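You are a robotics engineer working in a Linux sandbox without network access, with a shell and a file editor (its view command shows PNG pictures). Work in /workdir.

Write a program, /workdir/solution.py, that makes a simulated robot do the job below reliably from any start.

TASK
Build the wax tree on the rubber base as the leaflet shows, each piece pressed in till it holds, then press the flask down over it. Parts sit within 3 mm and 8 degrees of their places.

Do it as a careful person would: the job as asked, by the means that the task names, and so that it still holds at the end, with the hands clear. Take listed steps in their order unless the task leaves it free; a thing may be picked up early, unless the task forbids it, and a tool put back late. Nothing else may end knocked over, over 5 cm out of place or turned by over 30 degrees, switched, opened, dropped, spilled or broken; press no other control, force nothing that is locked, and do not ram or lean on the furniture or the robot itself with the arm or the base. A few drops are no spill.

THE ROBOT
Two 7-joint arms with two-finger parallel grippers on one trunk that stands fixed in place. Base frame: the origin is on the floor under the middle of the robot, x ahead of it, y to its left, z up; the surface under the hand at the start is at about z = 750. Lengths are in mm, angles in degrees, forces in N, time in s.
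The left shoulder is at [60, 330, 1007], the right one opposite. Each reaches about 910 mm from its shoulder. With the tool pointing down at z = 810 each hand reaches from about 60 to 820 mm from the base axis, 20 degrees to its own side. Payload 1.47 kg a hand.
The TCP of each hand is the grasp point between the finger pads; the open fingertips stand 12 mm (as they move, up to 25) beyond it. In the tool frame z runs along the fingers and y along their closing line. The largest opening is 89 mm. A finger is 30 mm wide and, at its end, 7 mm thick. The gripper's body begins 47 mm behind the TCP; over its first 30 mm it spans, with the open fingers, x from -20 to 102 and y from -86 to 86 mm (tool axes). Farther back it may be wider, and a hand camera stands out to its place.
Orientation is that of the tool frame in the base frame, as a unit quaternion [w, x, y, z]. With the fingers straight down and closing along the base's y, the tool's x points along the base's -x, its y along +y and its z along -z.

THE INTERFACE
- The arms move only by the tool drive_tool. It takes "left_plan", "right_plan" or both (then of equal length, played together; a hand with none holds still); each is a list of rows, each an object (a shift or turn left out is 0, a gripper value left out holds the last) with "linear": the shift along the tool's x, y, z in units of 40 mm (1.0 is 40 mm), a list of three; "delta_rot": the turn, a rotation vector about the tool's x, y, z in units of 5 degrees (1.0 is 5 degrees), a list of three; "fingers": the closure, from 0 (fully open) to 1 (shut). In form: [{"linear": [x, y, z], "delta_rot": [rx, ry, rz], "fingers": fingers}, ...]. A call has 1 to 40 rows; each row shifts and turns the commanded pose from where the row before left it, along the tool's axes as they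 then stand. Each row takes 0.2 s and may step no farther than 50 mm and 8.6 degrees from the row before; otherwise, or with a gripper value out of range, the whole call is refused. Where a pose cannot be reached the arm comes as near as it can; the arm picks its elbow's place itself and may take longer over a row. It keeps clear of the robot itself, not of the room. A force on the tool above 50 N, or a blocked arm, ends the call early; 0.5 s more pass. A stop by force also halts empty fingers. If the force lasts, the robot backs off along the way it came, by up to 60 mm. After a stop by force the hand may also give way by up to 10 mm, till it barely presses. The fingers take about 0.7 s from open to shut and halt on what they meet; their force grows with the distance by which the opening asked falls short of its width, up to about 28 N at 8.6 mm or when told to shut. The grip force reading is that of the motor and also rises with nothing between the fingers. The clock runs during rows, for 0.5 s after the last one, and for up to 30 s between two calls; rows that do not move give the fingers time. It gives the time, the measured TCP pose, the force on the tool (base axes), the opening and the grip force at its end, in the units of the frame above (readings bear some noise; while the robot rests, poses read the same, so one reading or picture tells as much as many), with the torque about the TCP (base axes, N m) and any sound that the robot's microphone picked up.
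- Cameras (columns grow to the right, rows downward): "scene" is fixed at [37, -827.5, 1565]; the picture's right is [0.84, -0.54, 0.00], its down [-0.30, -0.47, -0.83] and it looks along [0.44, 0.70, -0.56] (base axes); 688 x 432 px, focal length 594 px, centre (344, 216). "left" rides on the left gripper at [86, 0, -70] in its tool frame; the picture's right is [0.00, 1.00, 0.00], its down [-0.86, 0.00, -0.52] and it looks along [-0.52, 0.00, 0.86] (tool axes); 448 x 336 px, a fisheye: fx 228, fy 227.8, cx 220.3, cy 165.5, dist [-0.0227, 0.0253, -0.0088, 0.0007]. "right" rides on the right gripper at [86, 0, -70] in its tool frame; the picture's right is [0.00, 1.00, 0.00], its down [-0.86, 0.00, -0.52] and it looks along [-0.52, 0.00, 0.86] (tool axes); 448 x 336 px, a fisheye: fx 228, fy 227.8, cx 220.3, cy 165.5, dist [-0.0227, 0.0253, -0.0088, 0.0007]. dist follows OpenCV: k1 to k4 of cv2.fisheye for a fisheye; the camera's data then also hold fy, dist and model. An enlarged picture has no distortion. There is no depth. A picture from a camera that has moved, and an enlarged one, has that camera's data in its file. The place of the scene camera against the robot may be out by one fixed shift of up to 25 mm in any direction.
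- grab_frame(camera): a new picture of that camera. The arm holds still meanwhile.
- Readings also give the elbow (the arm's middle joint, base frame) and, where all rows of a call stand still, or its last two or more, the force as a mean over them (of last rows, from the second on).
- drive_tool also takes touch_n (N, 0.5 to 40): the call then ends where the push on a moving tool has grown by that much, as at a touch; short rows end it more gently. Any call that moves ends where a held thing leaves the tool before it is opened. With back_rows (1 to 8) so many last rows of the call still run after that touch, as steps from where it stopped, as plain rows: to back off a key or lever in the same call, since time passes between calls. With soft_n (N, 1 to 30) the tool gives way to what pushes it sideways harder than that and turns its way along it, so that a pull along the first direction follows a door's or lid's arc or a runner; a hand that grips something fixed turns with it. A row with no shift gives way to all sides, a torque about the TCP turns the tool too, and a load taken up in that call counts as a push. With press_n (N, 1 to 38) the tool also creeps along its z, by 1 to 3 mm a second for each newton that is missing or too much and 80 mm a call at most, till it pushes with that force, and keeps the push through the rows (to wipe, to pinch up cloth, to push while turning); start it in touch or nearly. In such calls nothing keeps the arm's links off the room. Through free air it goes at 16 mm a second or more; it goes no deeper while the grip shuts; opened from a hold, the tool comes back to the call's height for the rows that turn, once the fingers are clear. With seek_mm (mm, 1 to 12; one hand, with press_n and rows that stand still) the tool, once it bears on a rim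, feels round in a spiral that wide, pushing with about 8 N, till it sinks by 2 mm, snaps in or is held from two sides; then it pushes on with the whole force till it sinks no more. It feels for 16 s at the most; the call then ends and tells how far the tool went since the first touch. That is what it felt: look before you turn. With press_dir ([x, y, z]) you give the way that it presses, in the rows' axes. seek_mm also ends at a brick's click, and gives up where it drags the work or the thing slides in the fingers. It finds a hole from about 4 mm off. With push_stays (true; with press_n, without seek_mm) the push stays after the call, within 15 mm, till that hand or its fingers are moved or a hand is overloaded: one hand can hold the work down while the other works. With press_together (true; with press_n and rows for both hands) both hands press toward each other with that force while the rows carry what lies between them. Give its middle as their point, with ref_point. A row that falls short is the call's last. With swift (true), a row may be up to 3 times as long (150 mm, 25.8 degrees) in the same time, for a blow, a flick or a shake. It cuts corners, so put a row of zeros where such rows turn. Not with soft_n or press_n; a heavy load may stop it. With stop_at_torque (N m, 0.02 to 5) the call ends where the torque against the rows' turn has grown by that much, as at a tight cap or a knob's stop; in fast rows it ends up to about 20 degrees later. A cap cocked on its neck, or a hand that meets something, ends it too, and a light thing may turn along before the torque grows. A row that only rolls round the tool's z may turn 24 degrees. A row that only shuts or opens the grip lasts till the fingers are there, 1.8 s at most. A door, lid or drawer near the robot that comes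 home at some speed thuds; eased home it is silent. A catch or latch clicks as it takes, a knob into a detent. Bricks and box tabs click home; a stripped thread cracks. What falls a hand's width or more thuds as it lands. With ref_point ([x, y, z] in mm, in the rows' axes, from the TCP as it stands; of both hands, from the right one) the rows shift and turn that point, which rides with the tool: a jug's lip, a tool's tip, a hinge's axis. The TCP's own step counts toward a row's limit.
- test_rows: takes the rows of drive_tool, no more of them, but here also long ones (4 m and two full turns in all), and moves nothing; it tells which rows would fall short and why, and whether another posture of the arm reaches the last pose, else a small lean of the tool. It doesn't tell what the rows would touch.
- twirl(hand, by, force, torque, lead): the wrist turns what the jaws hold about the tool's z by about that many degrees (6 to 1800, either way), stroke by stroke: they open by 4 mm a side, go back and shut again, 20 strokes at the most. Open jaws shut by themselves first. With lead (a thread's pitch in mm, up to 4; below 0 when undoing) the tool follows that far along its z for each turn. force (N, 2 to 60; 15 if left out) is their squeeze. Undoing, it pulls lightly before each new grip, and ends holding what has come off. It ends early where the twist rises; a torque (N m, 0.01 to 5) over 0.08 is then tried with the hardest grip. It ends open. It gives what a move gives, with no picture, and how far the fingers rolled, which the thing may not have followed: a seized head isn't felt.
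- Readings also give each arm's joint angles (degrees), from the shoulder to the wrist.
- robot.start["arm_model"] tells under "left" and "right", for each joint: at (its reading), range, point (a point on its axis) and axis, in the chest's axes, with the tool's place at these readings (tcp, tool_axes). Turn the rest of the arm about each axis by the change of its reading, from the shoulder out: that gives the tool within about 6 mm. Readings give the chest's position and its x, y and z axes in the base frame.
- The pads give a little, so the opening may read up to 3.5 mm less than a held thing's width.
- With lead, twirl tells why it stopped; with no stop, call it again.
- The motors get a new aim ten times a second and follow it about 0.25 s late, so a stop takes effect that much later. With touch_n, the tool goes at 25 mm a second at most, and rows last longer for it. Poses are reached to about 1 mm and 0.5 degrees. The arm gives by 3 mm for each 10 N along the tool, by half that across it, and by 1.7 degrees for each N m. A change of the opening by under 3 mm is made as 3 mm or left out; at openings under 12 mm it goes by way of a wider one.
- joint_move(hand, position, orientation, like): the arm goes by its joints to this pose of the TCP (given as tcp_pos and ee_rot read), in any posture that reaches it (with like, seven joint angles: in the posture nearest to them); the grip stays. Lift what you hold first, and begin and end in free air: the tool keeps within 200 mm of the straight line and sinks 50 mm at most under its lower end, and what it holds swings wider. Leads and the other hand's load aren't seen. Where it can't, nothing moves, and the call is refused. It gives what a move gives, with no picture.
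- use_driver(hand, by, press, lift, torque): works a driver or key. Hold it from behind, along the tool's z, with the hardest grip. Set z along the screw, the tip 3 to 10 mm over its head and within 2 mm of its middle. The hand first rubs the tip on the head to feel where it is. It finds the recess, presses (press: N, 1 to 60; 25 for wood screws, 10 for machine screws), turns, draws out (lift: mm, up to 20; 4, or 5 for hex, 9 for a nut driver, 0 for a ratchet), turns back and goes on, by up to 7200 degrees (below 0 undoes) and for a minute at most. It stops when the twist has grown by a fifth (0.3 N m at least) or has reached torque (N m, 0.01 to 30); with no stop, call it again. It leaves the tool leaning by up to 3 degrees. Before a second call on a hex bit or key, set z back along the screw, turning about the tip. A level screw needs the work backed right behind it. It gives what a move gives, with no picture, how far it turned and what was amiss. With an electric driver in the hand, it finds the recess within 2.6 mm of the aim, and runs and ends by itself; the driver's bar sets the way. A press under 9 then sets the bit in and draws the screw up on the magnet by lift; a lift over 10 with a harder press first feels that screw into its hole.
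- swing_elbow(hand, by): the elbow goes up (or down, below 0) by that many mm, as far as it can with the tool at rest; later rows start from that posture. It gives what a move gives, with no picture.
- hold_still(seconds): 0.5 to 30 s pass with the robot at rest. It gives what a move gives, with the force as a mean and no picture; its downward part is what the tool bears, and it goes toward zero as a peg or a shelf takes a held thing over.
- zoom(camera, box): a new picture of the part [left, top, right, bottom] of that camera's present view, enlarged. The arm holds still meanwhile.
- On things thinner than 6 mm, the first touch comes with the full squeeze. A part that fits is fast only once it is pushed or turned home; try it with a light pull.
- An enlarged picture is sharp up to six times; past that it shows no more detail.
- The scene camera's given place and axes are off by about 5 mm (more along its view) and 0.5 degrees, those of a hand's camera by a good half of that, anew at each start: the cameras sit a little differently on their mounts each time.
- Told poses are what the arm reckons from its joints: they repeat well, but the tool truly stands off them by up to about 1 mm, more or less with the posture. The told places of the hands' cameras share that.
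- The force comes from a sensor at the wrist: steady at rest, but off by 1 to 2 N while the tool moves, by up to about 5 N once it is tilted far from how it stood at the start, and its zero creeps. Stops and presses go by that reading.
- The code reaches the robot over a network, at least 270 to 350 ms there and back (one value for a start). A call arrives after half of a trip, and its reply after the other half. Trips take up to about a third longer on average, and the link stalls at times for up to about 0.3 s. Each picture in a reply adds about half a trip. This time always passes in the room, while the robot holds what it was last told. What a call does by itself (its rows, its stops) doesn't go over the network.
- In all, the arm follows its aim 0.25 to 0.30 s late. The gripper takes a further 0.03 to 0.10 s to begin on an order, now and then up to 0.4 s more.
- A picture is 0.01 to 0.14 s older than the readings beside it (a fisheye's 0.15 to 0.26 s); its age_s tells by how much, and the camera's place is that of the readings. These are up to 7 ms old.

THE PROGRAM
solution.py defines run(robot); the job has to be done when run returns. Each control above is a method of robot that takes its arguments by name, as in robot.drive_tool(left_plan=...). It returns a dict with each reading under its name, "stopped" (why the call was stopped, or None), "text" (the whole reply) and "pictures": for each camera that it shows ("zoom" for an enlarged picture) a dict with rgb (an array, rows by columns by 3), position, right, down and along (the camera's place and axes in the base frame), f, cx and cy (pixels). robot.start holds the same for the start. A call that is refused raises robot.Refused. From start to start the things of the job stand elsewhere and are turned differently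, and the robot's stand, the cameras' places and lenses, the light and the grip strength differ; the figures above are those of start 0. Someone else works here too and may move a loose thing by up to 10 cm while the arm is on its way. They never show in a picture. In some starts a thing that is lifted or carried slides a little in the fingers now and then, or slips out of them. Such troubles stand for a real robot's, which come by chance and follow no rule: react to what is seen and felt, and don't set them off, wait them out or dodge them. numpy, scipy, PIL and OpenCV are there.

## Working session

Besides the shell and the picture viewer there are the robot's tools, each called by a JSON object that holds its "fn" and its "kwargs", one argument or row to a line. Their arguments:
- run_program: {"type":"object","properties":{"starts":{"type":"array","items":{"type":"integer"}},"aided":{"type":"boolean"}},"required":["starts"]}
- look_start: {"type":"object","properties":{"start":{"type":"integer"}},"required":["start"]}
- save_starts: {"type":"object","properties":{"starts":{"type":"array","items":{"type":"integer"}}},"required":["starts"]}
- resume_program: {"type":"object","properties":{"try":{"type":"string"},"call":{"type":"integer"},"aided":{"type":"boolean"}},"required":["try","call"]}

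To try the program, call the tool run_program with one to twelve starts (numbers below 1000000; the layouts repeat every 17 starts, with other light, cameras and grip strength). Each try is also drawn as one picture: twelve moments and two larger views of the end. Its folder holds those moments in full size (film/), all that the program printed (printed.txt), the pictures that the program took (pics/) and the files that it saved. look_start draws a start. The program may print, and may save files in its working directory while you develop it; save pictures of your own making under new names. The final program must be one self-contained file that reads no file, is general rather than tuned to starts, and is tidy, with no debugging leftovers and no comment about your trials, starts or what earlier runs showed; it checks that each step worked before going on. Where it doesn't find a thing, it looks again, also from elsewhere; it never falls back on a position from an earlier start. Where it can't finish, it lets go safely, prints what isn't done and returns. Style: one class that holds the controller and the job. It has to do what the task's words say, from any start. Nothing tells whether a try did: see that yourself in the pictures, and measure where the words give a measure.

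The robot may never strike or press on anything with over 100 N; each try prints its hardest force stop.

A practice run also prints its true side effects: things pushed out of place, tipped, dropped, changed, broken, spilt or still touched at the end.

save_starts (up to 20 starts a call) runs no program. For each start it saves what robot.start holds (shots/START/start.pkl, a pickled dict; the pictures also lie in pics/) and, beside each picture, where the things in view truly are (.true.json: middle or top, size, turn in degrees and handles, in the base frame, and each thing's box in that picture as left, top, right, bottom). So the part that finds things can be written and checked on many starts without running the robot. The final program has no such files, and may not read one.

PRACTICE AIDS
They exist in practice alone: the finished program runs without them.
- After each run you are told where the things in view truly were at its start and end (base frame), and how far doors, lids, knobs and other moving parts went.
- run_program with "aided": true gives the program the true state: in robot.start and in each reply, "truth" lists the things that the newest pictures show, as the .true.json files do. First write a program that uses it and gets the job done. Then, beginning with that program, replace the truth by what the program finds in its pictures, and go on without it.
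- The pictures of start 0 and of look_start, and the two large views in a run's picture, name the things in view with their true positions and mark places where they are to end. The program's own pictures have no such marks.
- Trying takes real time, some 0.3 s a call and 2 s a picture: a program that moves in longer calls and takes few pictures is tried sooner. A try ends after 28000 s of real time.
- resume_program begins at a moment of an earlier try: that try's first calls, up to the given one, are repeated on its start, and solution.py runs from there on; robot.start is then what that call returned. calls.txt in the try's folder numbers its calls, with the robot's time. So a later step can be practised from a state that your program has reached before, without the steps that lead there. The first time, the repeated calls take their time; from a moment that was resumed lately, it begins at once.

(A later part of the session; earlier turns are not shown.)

```bash
cd /workdir; cat dev/harness.py; for r in 038_start7 038_start8 038_start9 038_start11 038_start12 038_start14 038_start17 039_start41 039_start7 039_start8; do echo == $r; grep -n -A8 "o7[4-7]\.[0-9]" runs/$r/log2.txt | grep "o7[3-9]\." | head -8; done
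```

```text
import time, pickle, traceback, sys
np.set_printoptions(precision=1, suppress=True, linewidth=170)
LOG = open('log.txt', 'w'); LOG2 = open('log2.txt', 'w')
STATE = Record(t=0, n=0, truth=[], pics=0, save=True, calls=0, depth=0)
def say(*a):
    print('[%d %.0f]' % (STATE.calls, STATE.t) + ' ' * STATE.depth, *a, file=LOG); LOG.flush()
def overlay_save(view, placed, tag, back=0):
    k = 2
    im = cv2.resize(view.rgb[:, :, ::-1].copy(), None, fx=k, fy=k, interpolation=cv2.INTER_CUBIC)
    for o in (outlines(view, placed) if placed else []):
        if len(o[0]):
            for u, v in project(view, o[0])[0]: cv2.circle(im, (int((u + .5) * k), int((v + .5) * k)), 1, (255, 255, 0), -1)
    cv2.putText(im, tag, (130, 28), 0, .9, (0, 255, 255), 2)
    cv2.imwrite('o%04d.jpg' % (STATE.calls + back), im, [1, 85])
def watch(robot):
    for name in ('drive_tool', 'joint_move', 'zoom', 'grab_frame', 'hold_still', 'swing_elbow'):
        def wrap(f, name=name):
            def g(**k):
                try: r = f(**k)
                except robot.Refused as e:
                    say('!! REFUSED', name, str(e)[:300]); raise
                STATE.calls += 1; STATE.splits = 0; STATE.t = r.get('time_s', STATE.t); STATE.last = r
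                print(STATE.calls, name, *['%s %s o%s F%s M%s' % (h[0], r[h + '_tcp_pos'], r[h + '_opening'], r[h + '_contact_force'], r[h + '_moment']) for h in ('left', 'right') if h + '_tcp_pos' in r and (h + '_plan' in k or k.get('hand') == h)], k.get('press_n', ''), file=LOG2, flush=True)
                if r.get('truth'): STATE.truth = r['truth']
                if r.get('stopped'):
                    s = r['stopped']; say(*(('touch', s[11:17]) if 'as much as was asked' in s else ('!! stopped', name, s[:160])))
                if k.get('seek_mm'): say('SEEK', r['text'][:r['text'].find('time_s')][-300:].replace('\n', ' '))
                for line in r.get('text', '').split('\n'):
                    if 'sound' in line.lower() or 'heard' in line.lower(): say(line[:200], k.get('press_n', ''), [(x, r[x]) for x in r if 'hear' in x or 'sound' in x])
                return r
            return g
        setattr(robot, name, wrap(getattr(robot, name)))
def describe(t):
    return '%s %s tilt %.0f s%.2f m%.2f' % (t.kind, middle(t), angle_between(t.pose[:3, 2], Z), t.score, t.match)
_fit = fit
def fit(bodies, views, reaches=(3, 2, 1.2, 0.7, 0.5)):
    who = sys._getframe(1).f_code.co_name
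    if who == 'fit_tree': who = sys._getframe(2).f_code.co_name
    before = [b.pose for b in bodies]
    _fit(bodies, views, reaches)
    if who == 'note_grip': LOG2.write('guess m%.2f s%.0f %s' % (bodies[0].match, bodies[0].support, (difference(before[0], bodies[0].pose).reshape(2, 3) @ bodies[0].axes).ravel()) + '\n')
    elif who not in ('recognise', 'calibrate', 'search_tree', 'find_base') and any(b.doubt.any() for b in bodies):
        if STATE.save:
            for k, v in enumerate(views): overlay_save(v, [(s, b.pose @ p) for b in bodies for s, p in b.parts], who, k + 1 - len(views))
        say('fit', who, *['| m%.2f n%d s%.0f %s' % (b.match, b.count, b.support, ' '.join('%.1f' % x for x in (difference(p, b.pose).reshape(2, 3) @ b.axes).ravel())) for b, p in zip(bodies, before) if b.doubt.any()])
def trace(b, *names):
    for name in names:
        def wrap(f, name=name):
            def g(*a, **k):
                t = time.time(); STATE.depth += 1; r = f(*a, **k); STATE.depth -= 1
                h = [x for x in a if any(x is y for y in b.hands)] or [x.hand for x in a if hasattr(x, 'hand')]
                extra = '%s %s o%.1f F%s' % (h[0].name[0], h[0].pose[:3, 3], h[0].opening, h[0].force) if h else ''
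                if h and h[0].load and b.tree and name in ('lower', 'press', 'sits'):
                    extra += ' tip%s' % (inverse(b.tree.pose) @ h[0].pose @ h[0].load.grip)[:3, 3]
                if name == 'watch': w = b.other(a[0]); extra = '%s eye %s' % (w.station, (w.pose @ CAMERA)[:3, 3] - (a[1] @ a[0].load.grip)[:3, 3])
                if name == 'survey': extra = 'missing %d wall %.0f front %.0f' % (len(b.wanted()) - len(b.things), b.wall, b.front)
                if name == 'locate' and r: extra = describe(r)
                if name.startswith('press') and not b.snapped: extra += ' !! no snap'
                if name == 'route':
                    extra = a[0].kind + ('' if r is None else ' drag %s %s' % (r.hand.name, r.way) if r.aim == 'drag' else ' %s %s %s %s room %.1f %.1f ease %.0f z%s take%s put%s' % (r.aim, r.seat, r.choose.__name__, r.hand.name, r.room, r.there, r.comfort, (r.goal @ inverse(a[0].pose) @ r.grasp.tool)[:3, 2], np.int32(r.taking), np.int32(r.putting)))
                say(name, '!! False' if r is not None and not isinstance(r, Record) and not r and name not in ('lower', 'twist') else r if isinstance(r, (bool, np.bool_, str, type(None))) else '', extra, '(%.0fs)' % (time.time() - t))
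                return r
            return g
        setattr(b, name, wrap(getattr(b, name)))
def checkpoints(b):
    def wrap(f):
        def g(*a):
            if len(b.snags) >= globals().get('MOST_SNAGS', 9): raise RuntimeError('snags')
            pickle.dump({k: v for k, v in vars(b).items() if k != 'robot' and not callable(v)}, open('state_%d.pkl' % STATE.calls, 'wb'))
            say('=== part', len(b.tree.parts) if b.tree else 0, a[0]); return f(*a)
        return g
    b.locate = wrap(b.locate)
def grips(b):
    def wrap(f):
        def g(hand, held, views):
            before = hand.load.grip; r = f(hand, held, views); d = difference(before, hand.load.grip)
            if held.match < 0.5 or not r or np.abs(d / [2, 2, 2, 6, 6, 6]).max() > 1: say('GRIP', r if r else '!! lost', 'm%.2f' % held.match, d)
            return r
        return g
    b.note_grip = wrap(b.note_grip)
TRACED = 'route locate survey pick lift twist insert press lower set_down move search_tree recover still_seated sits watch drag press_flask'.split()
def run(robot):
    watch(robot)
    try:
        if 'RESUME' in globals():
            b = object.__new__(WaxTreeBuilder); vars(b).update(pickle.loads(RESUME[1])); b.robot = robot; STATE.calls = RESUME[0]
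        else: b = WaxTreeBuilder(robot)
        trace(b, *[n for n in TRACED if hasattr(b, n)]); checkpoints(b); grips(b)
        if 'experiment' in globals(): experiment(b)
        else: b.build()
        h = b.hands[0]; c = apply(b.tree.pose, 90 * Z)
        if b.overlook(h, c, aside=130): b.look(h, c, 300)
    except Exception:
        say('!! ERROR', 'snags' if 'Error: snags' in traceback.format_exc() else traceback.format_exc()[-700:])
    say('END')
== 038_start7
== 038_start8
117:117 drive_tool l [670.8, 96.2, 957.4] o76.0 F[0.2, 0.0, 0.2] M[0.0, 0.02, -0.01] 
118:118 drive_tool l [670.6, 96.7, 938.2] o76.0 F[0.0, -0.4, 0.3] M[0.04, -0.01, -0.01] 
119:119 drive_tool l [670.3, 96.2, 926.0] o76.0 F[0.1, -0.5, 0.8] M[0.04, 0.01, -0.01] 
121:121 drive_tool l [671.9, 99.3, 925.9] o76.4 F[-0.4, -0.3, 1.3] M[0.03, -0.05, -0.02] 20.25
122:122 drive_tool l [670.0, 96.4, 957.0] o76.4 F[0.1, 0.1, 0.1] M[-0.01, 0.02, 0.0] 
124:124 drive_tool l [583.7, 129.1, 981.4] o76.4 F[0.2, -0.5, 0.2] M[0.07, 0.03, 0.0] 
125:125 joint_move l [571.4, 101.6, 981.1] o76.4 F[-0.2, -0.1, 0.3] M[0.01, -0.04, -0.01] 
137:137 drive_tool l [668.2, 95.4, 957.8] o76.0 F[-0.1, -0.1, 0.2] M[0.01, -0.03, -0.01] 
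== 038_start9
110:110 drive_tool l [593.7, 128.0, 956.7] o75.9 F[0.1, 0.1, -0.6] M[-0.01, 0.0, -0.01] 
111:111 drive_tool l [594.7, 126.9, 938.3] o75.9 F[0.0, 0.3, -0.6] M[-0.03, -0.01, -0.01] 
112:112 drive_tool l [594.7, 126.4, 924.5] o76.4 F[0.0, 0.2, 0.6] M[0.0, 0.05, -0.01] 
113-113 drive_tool l [594.8, 126.1, 922.7] o79.1 F[-4.5, 0.5, 12.6] M[0.15, 0.38, 0.0] 15
114-114 drive_tool l [599.3, 126.6, 918.7] o79.6 F[6.1, -1.9, 9.1] M[0.01, -0.4, -0.05] 20.25
115:115 drive_tool l [590.0, 128.1, 948.2] o76.8 F[0.0, 0.0, -0.4] M[0.01, 0.0, -0.01] 
117:117 drive_tool l [577.5, 132.6, 982.1] o76.8 F[-0.1, 0.1, -0.5] M[-0.01, -0.03, -0.01] 
118:118 joint_move l [329.8, 369.7, 1024.8] o76.8 F[0.1, 0.0, -0.6] M[0.0, -0.01, -0.01] 
== 038_start11
112:112 drive_tool l [562.7, 231.8, 957.4] o76.4 F[0.1, -0.7, -0.2] M[0.09, 0.02, 0.0] 
113:113 drive_tool l [564.2, 231.5, 937.5] o76.4 F[0.0, -0.9, 0.3] M[0.1, 0.01, 0.0] 
114:114 drive_tool l [563.9, 231.4, 925.8] o76.4 F[0.0, -0.7, 1.0] M[0.11, -0.01, 0.0] 
115-115 drive_tool l [565.6, 230.0, 926.4] o73.2 F[-4.3, -0.4, 17.4] M[0.06, 0.64, -0.02] 15
116:116 drive_tool l [565.2, 230.8, 924.7] o76.4 F[-0.7, -0.9, 1.5] M[0.07, 0.03, -0.01] 20.25
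117:117 drive_tool l [563.8, 231.1, 958.2] o76.4 F[-0.4, -0.9, 0.2] M[0.12, -0.06, 0.0] 
119:119 drive_tool l [564.1, 231.7, 981.8] o76.4 F[0.3, -0.9, 0.7] M[0.11, 0.03, 0.0] 
120:120 joint_move l [330.0, 369.8, 1024.6] o76.4 F[0.5, -0.6, 0.3] M[0.07, 0.07, 0.0] 
== 038_start12
117:117 drive_tool l [622.9, 89.6, 957.2] o76.0 F[0.0, 0.3, -0.1] M[-0.03, 0.0, 0.01] 
118:118 drive_tool l [623.3, 89.5, 938.2] o76.0 F[0.0, 0.4, 0.0] M[-0.06, 0.01, 0.01] 
119:119 drive_tool l [623.6, 89.0, 926.5] o76.0 F[-0.1, 0.4, 0.7] M[-0.04, 0.04, 0.01] 
120:120 drive_tool l [624.9, 89.6, 926.6] o74.4 F[-2.9, 2.3, 15.4] M[0.27, 0.31, 0.0] 15
121:121 drive_tool l [624.0, 90.1, 924.2] o76.8 F[-4.5, 3.0, 15.8] M[0.19, 0.12, 0.3] 20.25
122:122 drive_tool l [622.8, 89.8, 927.5] o76.4 F[0.1, 0.8, 0.1] M[-0.09, 0.01, 0.0] 
123:123 drive_tool l [623.4, 89.7, 957.5] o76.4 F[-0.1, 0.2, 0.2] M[-0.03, -0.01, 0.01] 
125:125 drive_tool l [573.6, 110.7, 981.4] o76.4 F[0.3, 0.2, -0.1] M[-0.03, 0.04, 0.01] 
== 038_start14
113:113 drive_tool l [646.8, 146.9, 957.7] o76.0 F[0.2, -0.5, 0.2] M[0.07, 0.04, 0.02] 
114:114 drive_tool l [647.6, 147.6, 937.5] o76.0 F[0.2, -0.2, 0.2] M[0.02, 0.04, 0.01] 
115:115 drive_tool l [648.3, 147.6, 926.2] o76.0 F[-0.1, -0.1, 1.2] M[0.02, 0.03, 0.01] 
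116:116 drive_tool l [648.5, 147.9, 926.1] o74.8 F[-3.1, 2.5, 16.1] M[0.36, 0.38, -0.01] 15
117-117 drive_tool l [649.4, 147.2, 922.8] o79.6 F[-3.8, 2.0, 17.9] M[0.37, 0.18, 0.05] 20.25
118:118 drive_tool l [646.7, 147.5, 935.2] o76.0 F[0.1, -0.1, -0.4] M[0.0, 0.02, 0.02] 
119:119 drive_tool l [647.2, 147.3, 957.7] o76.0 F[0.1, -0.2, 0.0] M[0.02, 0.03, 0.01] 
121:121 drive_tool l [595.5, 163.5, 981.2] o76.0 F[-0.3, -0.2, 0.1] M[0.04, -0.04, 0.01] 
== 038_start17
112:112 drive_tool l [448.8, 166.5, 957.1] o76.0 F[-0.3, 0.1, 0.0] M[-0.01, -0.05, -0.01] 
113:113 drive_tool l [448.2, 165.4, 937.7] o76.0 F[-0.2, 0.1, 0.0] M[0.0, -0.04, 0.0] 
114:114 drive_tool l [448.2, 165.2, 925.9] o76.0 F[-0.5, 0.2, 1.2] M[-0.02, 0.02, 0.0] 
115:115 drive_tool l [450.0, 164.9, 925.2] o76.8 F[-4.6, 1.8, 15.4] M[0.1, 0.35, 0.0] 15
117:117 drive_tool l [448.4, 165.8, 924.8] o76.0 F[0.1, 0.2, 0.4] M[0.0, -0.04, 0.0] 
118:118 drive_tool l [448.6, 166.0, 957.7] o76.0 F[-0.4, 0.1, 0.2] M[0.0, -0.05, 0.0] 
120:120 drive_tool l [448.8, 165.9, 982.3] o76.0 F[-0.2, 0.1, 0.0] M[0.0, -0.02, -0.01] 
121:121 joint_move l [329.5, 369.7, 1024.5] o76.0 F[-0.2, 0.1, 0.2] M[-0.01, -0.03, 0.0] 
== 039_start41
119:119 drive_tool l [596.6, 196.8, 956.9] o76.2 F[-0.3, 0.1, -0.1] M[-0.01, -0.04, -0.01] 
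120:120 drive_tool l [597.2, 197.5, 938.2] o76.2 F[-0.1, 0.3, 0.2] M[-0.05, 0.0, 0.0] 
121:121 drive_tool l [597.5, 197.6, 926.3] o76.2 F[-0.2, -0.1, 1.2] M[0.03, -0.03, 0.0] 
122-122 drive_tool l [582.9, 200.6, 904.5] o78.7 F[-0.3, -1.2, 3.3] M[0.07, 0.07, 0.01] 20.12264679121529
123:123 drive_tool l [595.9, 197.7, 956.0] o76.5 F[-0.3, 0.3, 0.1] M[-0.04, -0.02, -0.01] 
125:125 drive_tool l [596.5, 198.3, 981.7] o76.5 F[0.0, -0.2, 0.1] M[0.02, 0.02, -0.01] 
126:126 joint_move l [329.6, 370.1, 1024.7] o76.5 F[-0.2, 0.2, 0.0] M[-0.03, -0.02, 0.0] 
127:127 drive_tool l [329.9, 370.1, 1025.8] o76.5 F[-0.6, 0.1, 0.0] M[-0.01, -0.08, 0.0] 
== 039_start7
130:130 drive_tool l [597.8, 197.8, 957.1] o76.0 F[-0.1, 0.0, -0.2] M[0.02, -0.03, 0.01] 
131:131 drive_tool l [597.2, 199.0, 937.6] o76.0 F[-0.4, 0.1, -0.2] M[-0.01, -0.07, 0.0] 
132:132 drive_tool l [597.2, 198.9, 927.4] o76.0 F[-1.0, 0.1, 0.9] M[0.02, -0.06, 0.0] 
133-133 drive_tool l [577.9, 203.4, 898.7] o79.6 F[-2.4, -0.3, 3.2] M[0.0, 0.01, 0.0] 20.12264679121529
134:134 drive_tool l [598.0, 199.4, 955.4] o76.0 F[-0.3, 0.0, -0.2] M[0.01, -0.05, 0.0] 
136:136 drive_tool l [597.6, 199.2, 981.9] o76.0 F[-0.1, 0.1, -0.3] M[-0.03, -0.02, 0.0] 
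137:137 joint_move l [606.2, 207.9, 982.1] o76.0 F[-0.3, -0.2, -0.1] M[0.03, -0.06, 0.01] 
149:149 drive_tool l [597.8, 199.9, 957.7] o76.0 F[-0.2, 0.3, -0.3] M[-0.04, -0.04, 0.0] 
== 039_start8
117:117 drive_tool l [671.6, 97.0, 957.2] o76.0 F[0.0, -0.1, 0.2] M[0.01, 0.0, 0.0] 
118:118 drive_tool l [671.2, 96.3, 938.3] o76.0 F[0.1, 0.0, 0.5] M[0.0, 0.01, -0.01] 
119:119 drive_tool l [671.1, 96.2, 926.1] o76.0 F[0.1, 0.0, 1.2] M[0.03, 0.03, 0.0] 
120:120 drive_tool l [658.9, 101.4, 909.2] o74.8 F[-1.6, 1.4, 6.0] M[0.21, 0.09, -0.01] 20.12264679121529
121:121 drive_tool l [669.9, 96.1, 953.7] o76.0 F[0.1, -0.5, 0.3] M[0.08, 0.01, -0.01] 
123:123 drive_tool l [583.9, 129.3, 981.9] o76.0 F[0.1, 0.2, 0.3] M[-0.04, 0.01, -0.01] 
124:124 joint_move l [329.8, 370.3, 1024.5] o76.0 F[0.2, -0.1, 0.3] M[0.03, 0.03, -0.01] 
125:125 drive_tool l [330.1, 370.2, 1025.6] o76.0 F[0.2, -0.1, 0.2] M[0.02, 0.02, 0.0] 
```

```bash
cd /workdir; cat src/d_arm.py src/d_grasp.py
```

```text
# ---------------------------------------------------------------- gripper and arm

FULL_OPENING = 88.8
# The fingers go to smaller openings than this by way of a wider one.
LEAST_OPENING = 12.5
FINGER_HALF_WIDTH = 16.0
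CAMERA = frame(np.c_[Y, unit([-0.8558, 0, -0.5174]), unit([-0.5174, 0, 0.8558])], (86.2, 0, -70))
HAND_BALLS = np.array([(0, 0, -260, 65), (0, 0, -190, 65), (0, 0, -120, 65), (88, 0, -85, 42),
                       (0, 45, -45, 40), (0, -45, -45, 40), (0, 40, 0, 25), (0, -40, 0, 25)])


def fingertip(opening):
    """How far the fingertips stand beyond the TCP; they swing on 55 mm links."""
    return np.sqrt(55 ** 2 - (opening / 2 - 8.93) ** 2) - 30.04


def finger_shape(opening):
    """The two fingers' ends as a hand camera sees them."""
    tip, pieces = fingertip(opening), []
    for half, corner, short, inner, outer in ((15, 4, 0.7, 0.25, 1), (17.2, 4, 1.2, 1, 6.4), (9.4, 9.4, 7.2, 6.4, 13.4)):
        rim = [(half - corner + corner * np.cos(a), tip - short - corner + corner * np.sin(a))
               for a in np.linspace(0, np.pi / 2, 5)] + [(half, tip - 36)]
        slab = np.array([(side * x, opening / 2 + y, z) for side in (1, -1) for x, z in rim for y in (inner, outer)])
        pieces += [slab, slab * [1, -1, 1]]
    return solid('black', pieces, skin=np.zeros((0, 3)))


def gripper_boxes(opening):
    """Boxes (low, high) round the +y half of the hand, the finger first; the bulky ones have room to spare."""
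    tip, gap = fingertip(opening), opening / 2
    return np.array([
        [(-FINGER_HALF_WIDTH, gap, tip - 48), (FINGER_HALF_WIDTH, gap + 6.5, tip)],
        [(-6, gap, tip - 48), (6, gap + 13.4, tip - 6.5)],
        [(-9.5, gap, tip - 48), (9.5, gap + 13.4, tip - 10)],
        [(-20, gap, -55), (20, gap + 24, tip - 34)],
        [(-14, 0, -85), (14, gap + 52, -18)],
        [(-28, 0, -100), (30, 56, -42)],
        [(-66, 0, -135), (0, 26, -66)],
        [(-46, 0, -160), (46, 54, -80)],
        [(62, 0, -112), (116, 26, -52)],
        [(0, 0, -160), (95, 14, -90)],
        [(-58, 0, -305), (58, 58, -145)]], float)


def hand_screens(tool, opening, count=None):
    """The first so many of the hand's boxes, from the fingers back, as screens that hide what lies behind them."""
    boxes = gripper_boxes(opening)[:count]
    boxes[4, 0, 1], boxes[5, 1] = opening / 2, (20, 90, -47)
    boxes += np.array([[-0.7], [0.7]])
    return [(tool, np.minimum(*box * side), np.maximum(*box * side)) for box in boxes for side in ([1, 1, 1], [1, -1, 1])]


def clearance(tools, opening, points, most=15.0):
    """For each tool pose the least distance from the hand to the points; below zero where they meet."""
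    boxes = gripper_boxes(opening)
    middles, halves = np.float32(boxes.mean(axis=1)), np.float32(boxes[:, 1] - boxes[:, 0]) / 2
    points = np.float32(points)
    least = np.full(len(tools), most)
    for index, tool in enumerate(np.float32(tools)):
        local = (points - tool[:3, 3]) @ tool[:3, :3]
        local[:, 1] = np.abs(local[:, 1])
        near = (local[:, 2] < 25 + most) & (local[:, 1] < opening / 2 + 60 + most) & (np.abs(local[:, 0] - 25) < 91 + most)
        if near.any():
            beyond = np.abs(local[near, None] - middles) - halves
            distance = np.linalg.norm(np.maximum(beyond, 0), axis=2) + np.minimum(beyond.max(axis=2), 0)
            least[index] = min(most, distance.min())
    return least


def hand_corners(tools, opening, first=0):
    """The corners of the hand's boxes, from the given box on, for each tool pose."""
    corners = np.vstack([box_corners((low[0], -high[1], low[2]), high) for low, high in gripper_boxes(opening)[first:]])
    return corners @ tools[:, :3, :3].transpose(0, 2, 1) + tools[:, None, :3, 3]


def grip_pose(spot, closing, pointing, opening, depth, across=0.0):
    """The tool pose that has the spot between the pads: so deep behind the tips, so far off their middle."""
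    pointing = unit(pointing - closing * (pointing @ closing))
    side = np.cross(closing, pointing)
    return frame(np.c_[side, closing, pointing], spot - across * side - (fingertip(opening) - depth) * pointing)


def gaze_pose(eye, azimuth, elevation):
    """The tool pose that puts the hand's camera at a place, upright and looking down by the elevation."""
    return shift(eye) @ turn(Z, azimuth) @ turn(Y, elevation) @ frame(np.c_[-Y, -Z, X]) @ inverse(CAMERA)


def rows_through(poses, step):
    """The rows of a plan that leads along straight lines from the first pose through the others, so many mm at a time."""
    rows = []
    for pose, target in zip(poses, poses[1:]):
        change = difference(pose, target)
        count = int(max(np.linalg.norm(change[:3]) / step, np.linalg.norm(change[3:]) / 7)) + 1
        for done in range(count):
            along, about = (change / count).reshape(2, 3) @ nudged(pose, change * done / count)[:3, :3]
            rows.append({'linear': (along / 40).tolist(), 'delta_rot': (about / 5).tolist()})
    return rows


def read_arm(start, side):
    model = start['arm_model'][side]
    chest = frame(np.array(start['chest axes']).T, start['chest position'])
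    axes = np.array(model['axis']) @ chest[:3, :3].T
    limits = np.array(model['range']) + [20, -20]
    limits[1], limits[3] = (-100, 100), (28, 172)
    return Record(zero=np.array(model['at']), limits=limits, points=apply(chest, model['point']),
                  axes=axes / np.linalg.norm(axes, axis=1)[:, None],
                  tool=chest @ frame(Rotation.from_matrix(np.array(model['tool_axes']).T).as_matrix(), model['tcp']))


def arm_chain(arm, joints):
    """For rows of joint angles: a point on each joint's axis, the axes, and the tool's pose."""
    count = len(joints)
    rotation, origin = np.tile(np.eye(3), (count, 1, 1)), np.zeros((count, 3))
    points, axes = np.zeros((2, count, 7, 3))
    for k, angle in enumerate(np.radians(joints - arm.zero).T):
        points[:, k], axes[:, k] = rotation @ arm.points[k] + origin, rotation @ arm.axes[k]
        cross = np.cross(np.eye(3), arm.axes[k])
        rotation = rotation @ (np.eye(3) + np.sin(angle)[:, None, None] * cross
                               + (1 - np.cos(angle))[:, None, None] * (cross @ cross))
        origin = points[:, k] - rotation @ arm.points[k]
    tools = np.tile(np.eye(4), (count, 1, 1))
    tools[:, :3, :3], tools[:, :3, 3] = rotation @ arm.tool[:3, :3], rotation @ arm.tool[:3, 3] + origin
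    return points, axes, tools


def arm_balls(arm, joints):
    """For rows of joint angles the middles of balls that enclose the arm and its hand, and their radii."""
    points, _, tools = arm_chain(arm, joints)
    links = [np.linspace(points[:, start], points[:, end], 5, axis=1) for start, end in ((1, 3), (3, 4))]
    hand = HAND_BALLS[:, :3] @ tools[:, :3, :3].transpose(0, 2, 1) + tools[:, None, :3, 3]
    return np.concatenate([*links, hand], axis=1), np.r_[[75] * 10, HAND_BALLS[:, 3]]


def solve_arm(arm, tools, seeds, rounds=30):
    """Joint angles near the seeds for each tool pose, and whether they reach it.  The last joint may overrun."""
    joints = np.array(seeds, float)
    freedom = np.array([1, 1, 0.3, 1, 1, 1])
    for _ in range(rounds):
        points, axes, now = arm_chain(arm, joints)
        miss = np.c_[tools[:, :3, 3] - now[:, :3, 3], 250 * (tools[:, :3, 2] - now[:, :3, 2])]
        slope = np.concatenate([np.cross(axes, now[:, None, :3, 3] - points),
                                250 * np.cross(axes, now[:, None, :3, 2])], axis=2)[:, :6] * freedom[:, None]
        step = np.linalg.solve(slope @ slope.transpose(0, 2, 1) + 100 * np.eye(6), slope @ miss[..., None])[..., 0]
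        step = np.degrees(step) * freedom
        joints[:, :6] += step * np.minimum(1, 20 / (np.abs(step).max(axis=1, keepdims=True) + 1e-9))
        joints[:, :6] = np.clip(joints[:, :6], *arm.limits[:6].T)
    _, axes, now = arm_chain(arm, joints)
    have, want = now[:, :3, 0], tools[:, :3, 0]
    joints[:, 6] += np.degrees(np.arctan2(np.sum(np.cross(have, want) * axes[:, 6], axis=1), np.sum(have * want, axis=1)))
    return joints, np.linalg.norm(miss, axis=1) < 2


def ease(arm, joints, wall):
    """How comfortable postures are: about the degrees left to the nearest limit, less near the table, the wall or a shoulder."""
    points = arm_chain(arm, joints)[0]
    margin = np.minimum(joints - arm.limits[:, 0], arm.limits[:, 1] - joints).min(axis=1)
    elbow, wrist = points[:, 3], points[:, 5]
    own, other = (np.linalg.norm(wrist[:, :2] - arm.points[0, :2] * [1, side], axis=1) for side in (1, -1))
    room = np.min([elbow[:, 2] - 1050, wrist[:, 2] - TABLE - 95, wall - 135 - elbow[:, 1], wall - 95 - wrist[:, 1],
                   own - 150, other - 280], axis=0)
    return np.minimum(np.minimum(margin, room / 2), 25) - 0.02 * (np.abs(joints[:, 2]) + np.abs(joints[:, 4]))


def postures(arm, tools, wall):
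    """The most comfortable elbow-up posture for each tool pose, and its ease (far below zero if out of reach)."""
    toward = tools[:, :3, 3] - 200 * tools[:, :3, 2] - arm.points[0]
    bearing = np.sign(arm.axes[0, 2]) * np.degrees(np.arctan2(toward[:, 1], toward[:, 0]))
    starts = np.array([(-0.6 * swivel, 10, swivel, 110, roll, 40, 0) for swivel in (-45, 0, 45) for roll in (-70, 0, 70)])
    seeds = starts + bearing[:, None, None] * np.eye(7)[0]
    joints, reached = solve_arm(arm, np.repeat(tools, len(starts), axis=0), seeds.reshape(-1, 7))
    joints[:, 6] = wrapped(joints[:, 6])
    comfort = np.where(reached, ease(arm, joints, wall), -1000).reshape(len(tools), -1)
    return joints.reshape(len(tools), -1, 7)[np.arange(len(tools)), comfort.argmax(axis=1)], comfort.max(axis=1)


# ---------------------------------------------------------------- grasps

RINGS = ('band', 'signet', 'dome')
# The thickness by which a standing ring is held, and the heights on it that the fingertips may have.
FACES = {'band': (5.4, (21, 24, 27)), 'signet': (9.9, (25, 28)), 'dome': (12.0, (24, 27))}
# A lying ring may lean to one side, and slips under a fingertip that is farther than this from the table.
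LOW_SIDES = {'signet': 0.7, 'dome': 1.4}


def lowest(thing):
    return apply(thing.pose, thing.shape.points)[:, 2].min()


def stands(thing):
    return abs(thing.pose[2, 2]) > 0.7


def on_edge(ring):
    return abs(ring.pose[2, 0]) < 0.5


def release_opening(width):
    return max(width + 4, LEAST_OPENING)


def room_merit(room):
    return 3 * np.sqrt(np.clip(room, 0, 4))


def grasp_record(tool, spot, width, merit, spare=7.0, rests=False):
    """A grasp: the fingers come with so much to spare, and rest on what the thing lies on or not."""
    return Record(tool=tool, spot=spot, width=width, opening=max(width + spare, LEAST_OPENING), merit=merit, rests=rests)


def low_grasps(thing, height, width, rolls, pitches, offsets, spare=7.0):
    """Grasps of a lying thing at a height on its axis, with the fingertips beside it on the table.

    At no roll the camera is over the thing's upper end; a pitch above zero takes the camera down.
    """
    found, spot = [], apply(thing.pose, height * Z)
    rise = spot[2] - lowest(thing)
    for roll, pitch, across in itertools.product(rolls, pitches, offsets):
        forward = apply(turn(Z, roll), unit(thing.pose[:3, 2] * [1, 1, 0]))
        sine, cosine = np.sin(np.radians(pitch)), np.cos(np.radians(pitch))
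        gap = FINGER_HALF_WIDTH * abs(sine) - across * sine
        if gap < min(rise - 0.8, LOW_SIDES.get(thing.kind, rise)):
            tool = grip_pose(spot, np.cross(forward, Z), -cosine * Z - sine * forward, width, (rise - gap) / cosine, across)
            merit = min(rise - gap, 3) - 0.015 * across ** 2 - 0.04 * abs(wrapped(roll, 180)) - 0.03 * abs(pitch)
            found.append(grasp_record(tool, spot, width, merit, spare, rests=True))
    return found


def top_grasps(thing, width, heights, yaws, pitches, offsets=(0,), spare=5.0):
    """Grasps of a standing thing from above, with the fingertips at one of these heights on it."""
    found = []
    for yaw, height, pitch, across in itertools.product(yaws, heights, pitches, offsets):
        axes = thing.pose @ shift((height + 6) * Z) @ turn(Z, yaw) @ turn(Y, pitch)
        tool = grip_pose(axes[:3, 3], axes[:3, 1], -axes[:3, 2], width, 6, across)
        merit = 5 - 0.1 * abs(pitch) - 0.2 * (height - heights[0]) - 0.03 * across ** 2
        found.append(grasp_record(tool, axes[:3, 3], width, merit, spare))
    return found


def flask_grasps(thing, slants):
    """Grasps of the flask's wall at either end, one finger inside and one outside; a slant is a pitch, a depth and an offset."""
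    found = []
    for end, yaw in itertools.product(thing.pose @ FLASK_ENDS, range(0, 360, 15)):
        place = end @ turn(Z, yaw) @ shift((FLASK_RADIUS - 1.8, 0, 10))
        for side, sign, (pitch, depth, across) in itertools.product((1, -1), (1, -1), slants):
            tool = grip_pose(place[:3, 3], side * place[:3, 0], (place @ turn(X, sign * pitch))[:3, 2], 4, depth, -side * sign * across)
            found.append(grasp_record(tool, place[:3, 3], 4, 4 - 0.1 * pitch + 2 * max(place[2, 0], abs(place[2, 2])), spare=16))
    return found


def grasps(thing):
    """The ways to take a thing so that it can be set upright."""
    if thing.kind == 'flask':
        return flask_grasps(thing, [(0, 12, 0), (15, 12, 0)])
    if thing.kind in RINGS:
        if stands(thing):
            return top_grasps(thing, *FACES[thing.kind], (90, -90), (0, -15, 15, 30), (0, -4, 4, -8, 8))
        rolls = (0, -45, 45) if thing.kind == 'band' else (0, -12, 12, -24, 24)
        return low_grasps(thing, RING_CENTRE, 2 * RING_RADIUS, rolls, (0, 3, 6, 12), (0, -4, 4, -7, 7, 10))
    if stands(thing):
        return top_grasps(thing, 12.7, (19, 22) if thing.kind == 'stem' else (22, 27), range(0, 360, 12), (0, 15, 30), spare=10)
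    if thing.kind == 'stem':
        return low_grasps(thing, 25, 12.6, (0,), (24, 28, 32, 35), (5, 7, 9, 11))
    return low_grasps(thing, 30, 12.6, (0,), (10, 20, 30), (0, 5, 9))


def rough_grasps(thing):
    """More ways to take a thing, good enough to move it to a better place."""
    if thing.kind == 'flask':
        return flask_grasps(thing, [(30, 4, 4.6), (45, 5.7, 10.3)])
    if stands(thing):
        return top_grasps(thing, 20, (20,), (0, 180), (0, 15, 30, 45), (0, -6, 6)) if thing.kind in RINGS else []
    pitches, offsets = (0, 15, 28, -12, -24, -36), (0, -6, 6, -9, 9, -11)
    if thing.kind in RINGS:
        return low_grasps(thing, RING_CENTRE, 2 * RING_RADIUS, range(0, 360, 45 if thing.kind == 'band' else 15), pitches, offsets)
    return low_grasps(thing, 23 if thing.kind == 'stem' else 30, 12.6, (0, 180, -15, 15, 165, 195), pitches, offsets, spare=12)


def end_grasps(thing):
    """Grasps of the lying stem from end to end, to get it out of a tight place."""
    if stands(thing) or thing.kind != 'stem':
        return []
    return low_grasps(thing, 20, 40, (90, -90), (0, 15, 28, -15, -30), (0, -6, 6, -10, 10))


def hooks(thing):
    """Tool poses that have a corner of the shut fingers in the bore of a lying ring."""
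    corner = np.array([-FINGER_HALF_WIDTH, 0, fingertip(0)])
    centre = apply(thing.pose, RING_CENTRE * Z)
    return np.array([shift(centre) @ turn(Z, yaw) @ turn(Y, 225) @ shift(-corner) for yaw in range(0, 360, 10)])


def pushers(thing):
    """Tool poses that have the shut fingers' tips, flat side on, at the top of a ring that stands on its edge."""
    place = shift([*apply(thing.pose, RING_CENTRE * Z)[:2], TABLE + 16]) @ turn(Z, heading(thing.pose[:3, 0]))
    return np.array([place @ turn(Z, yaw) @ turn(Y, 180 + pitch) @ shift(-fingertip(0) * Z) for yaw in (90, -90) for pitch in (0, 25, -25)])
```

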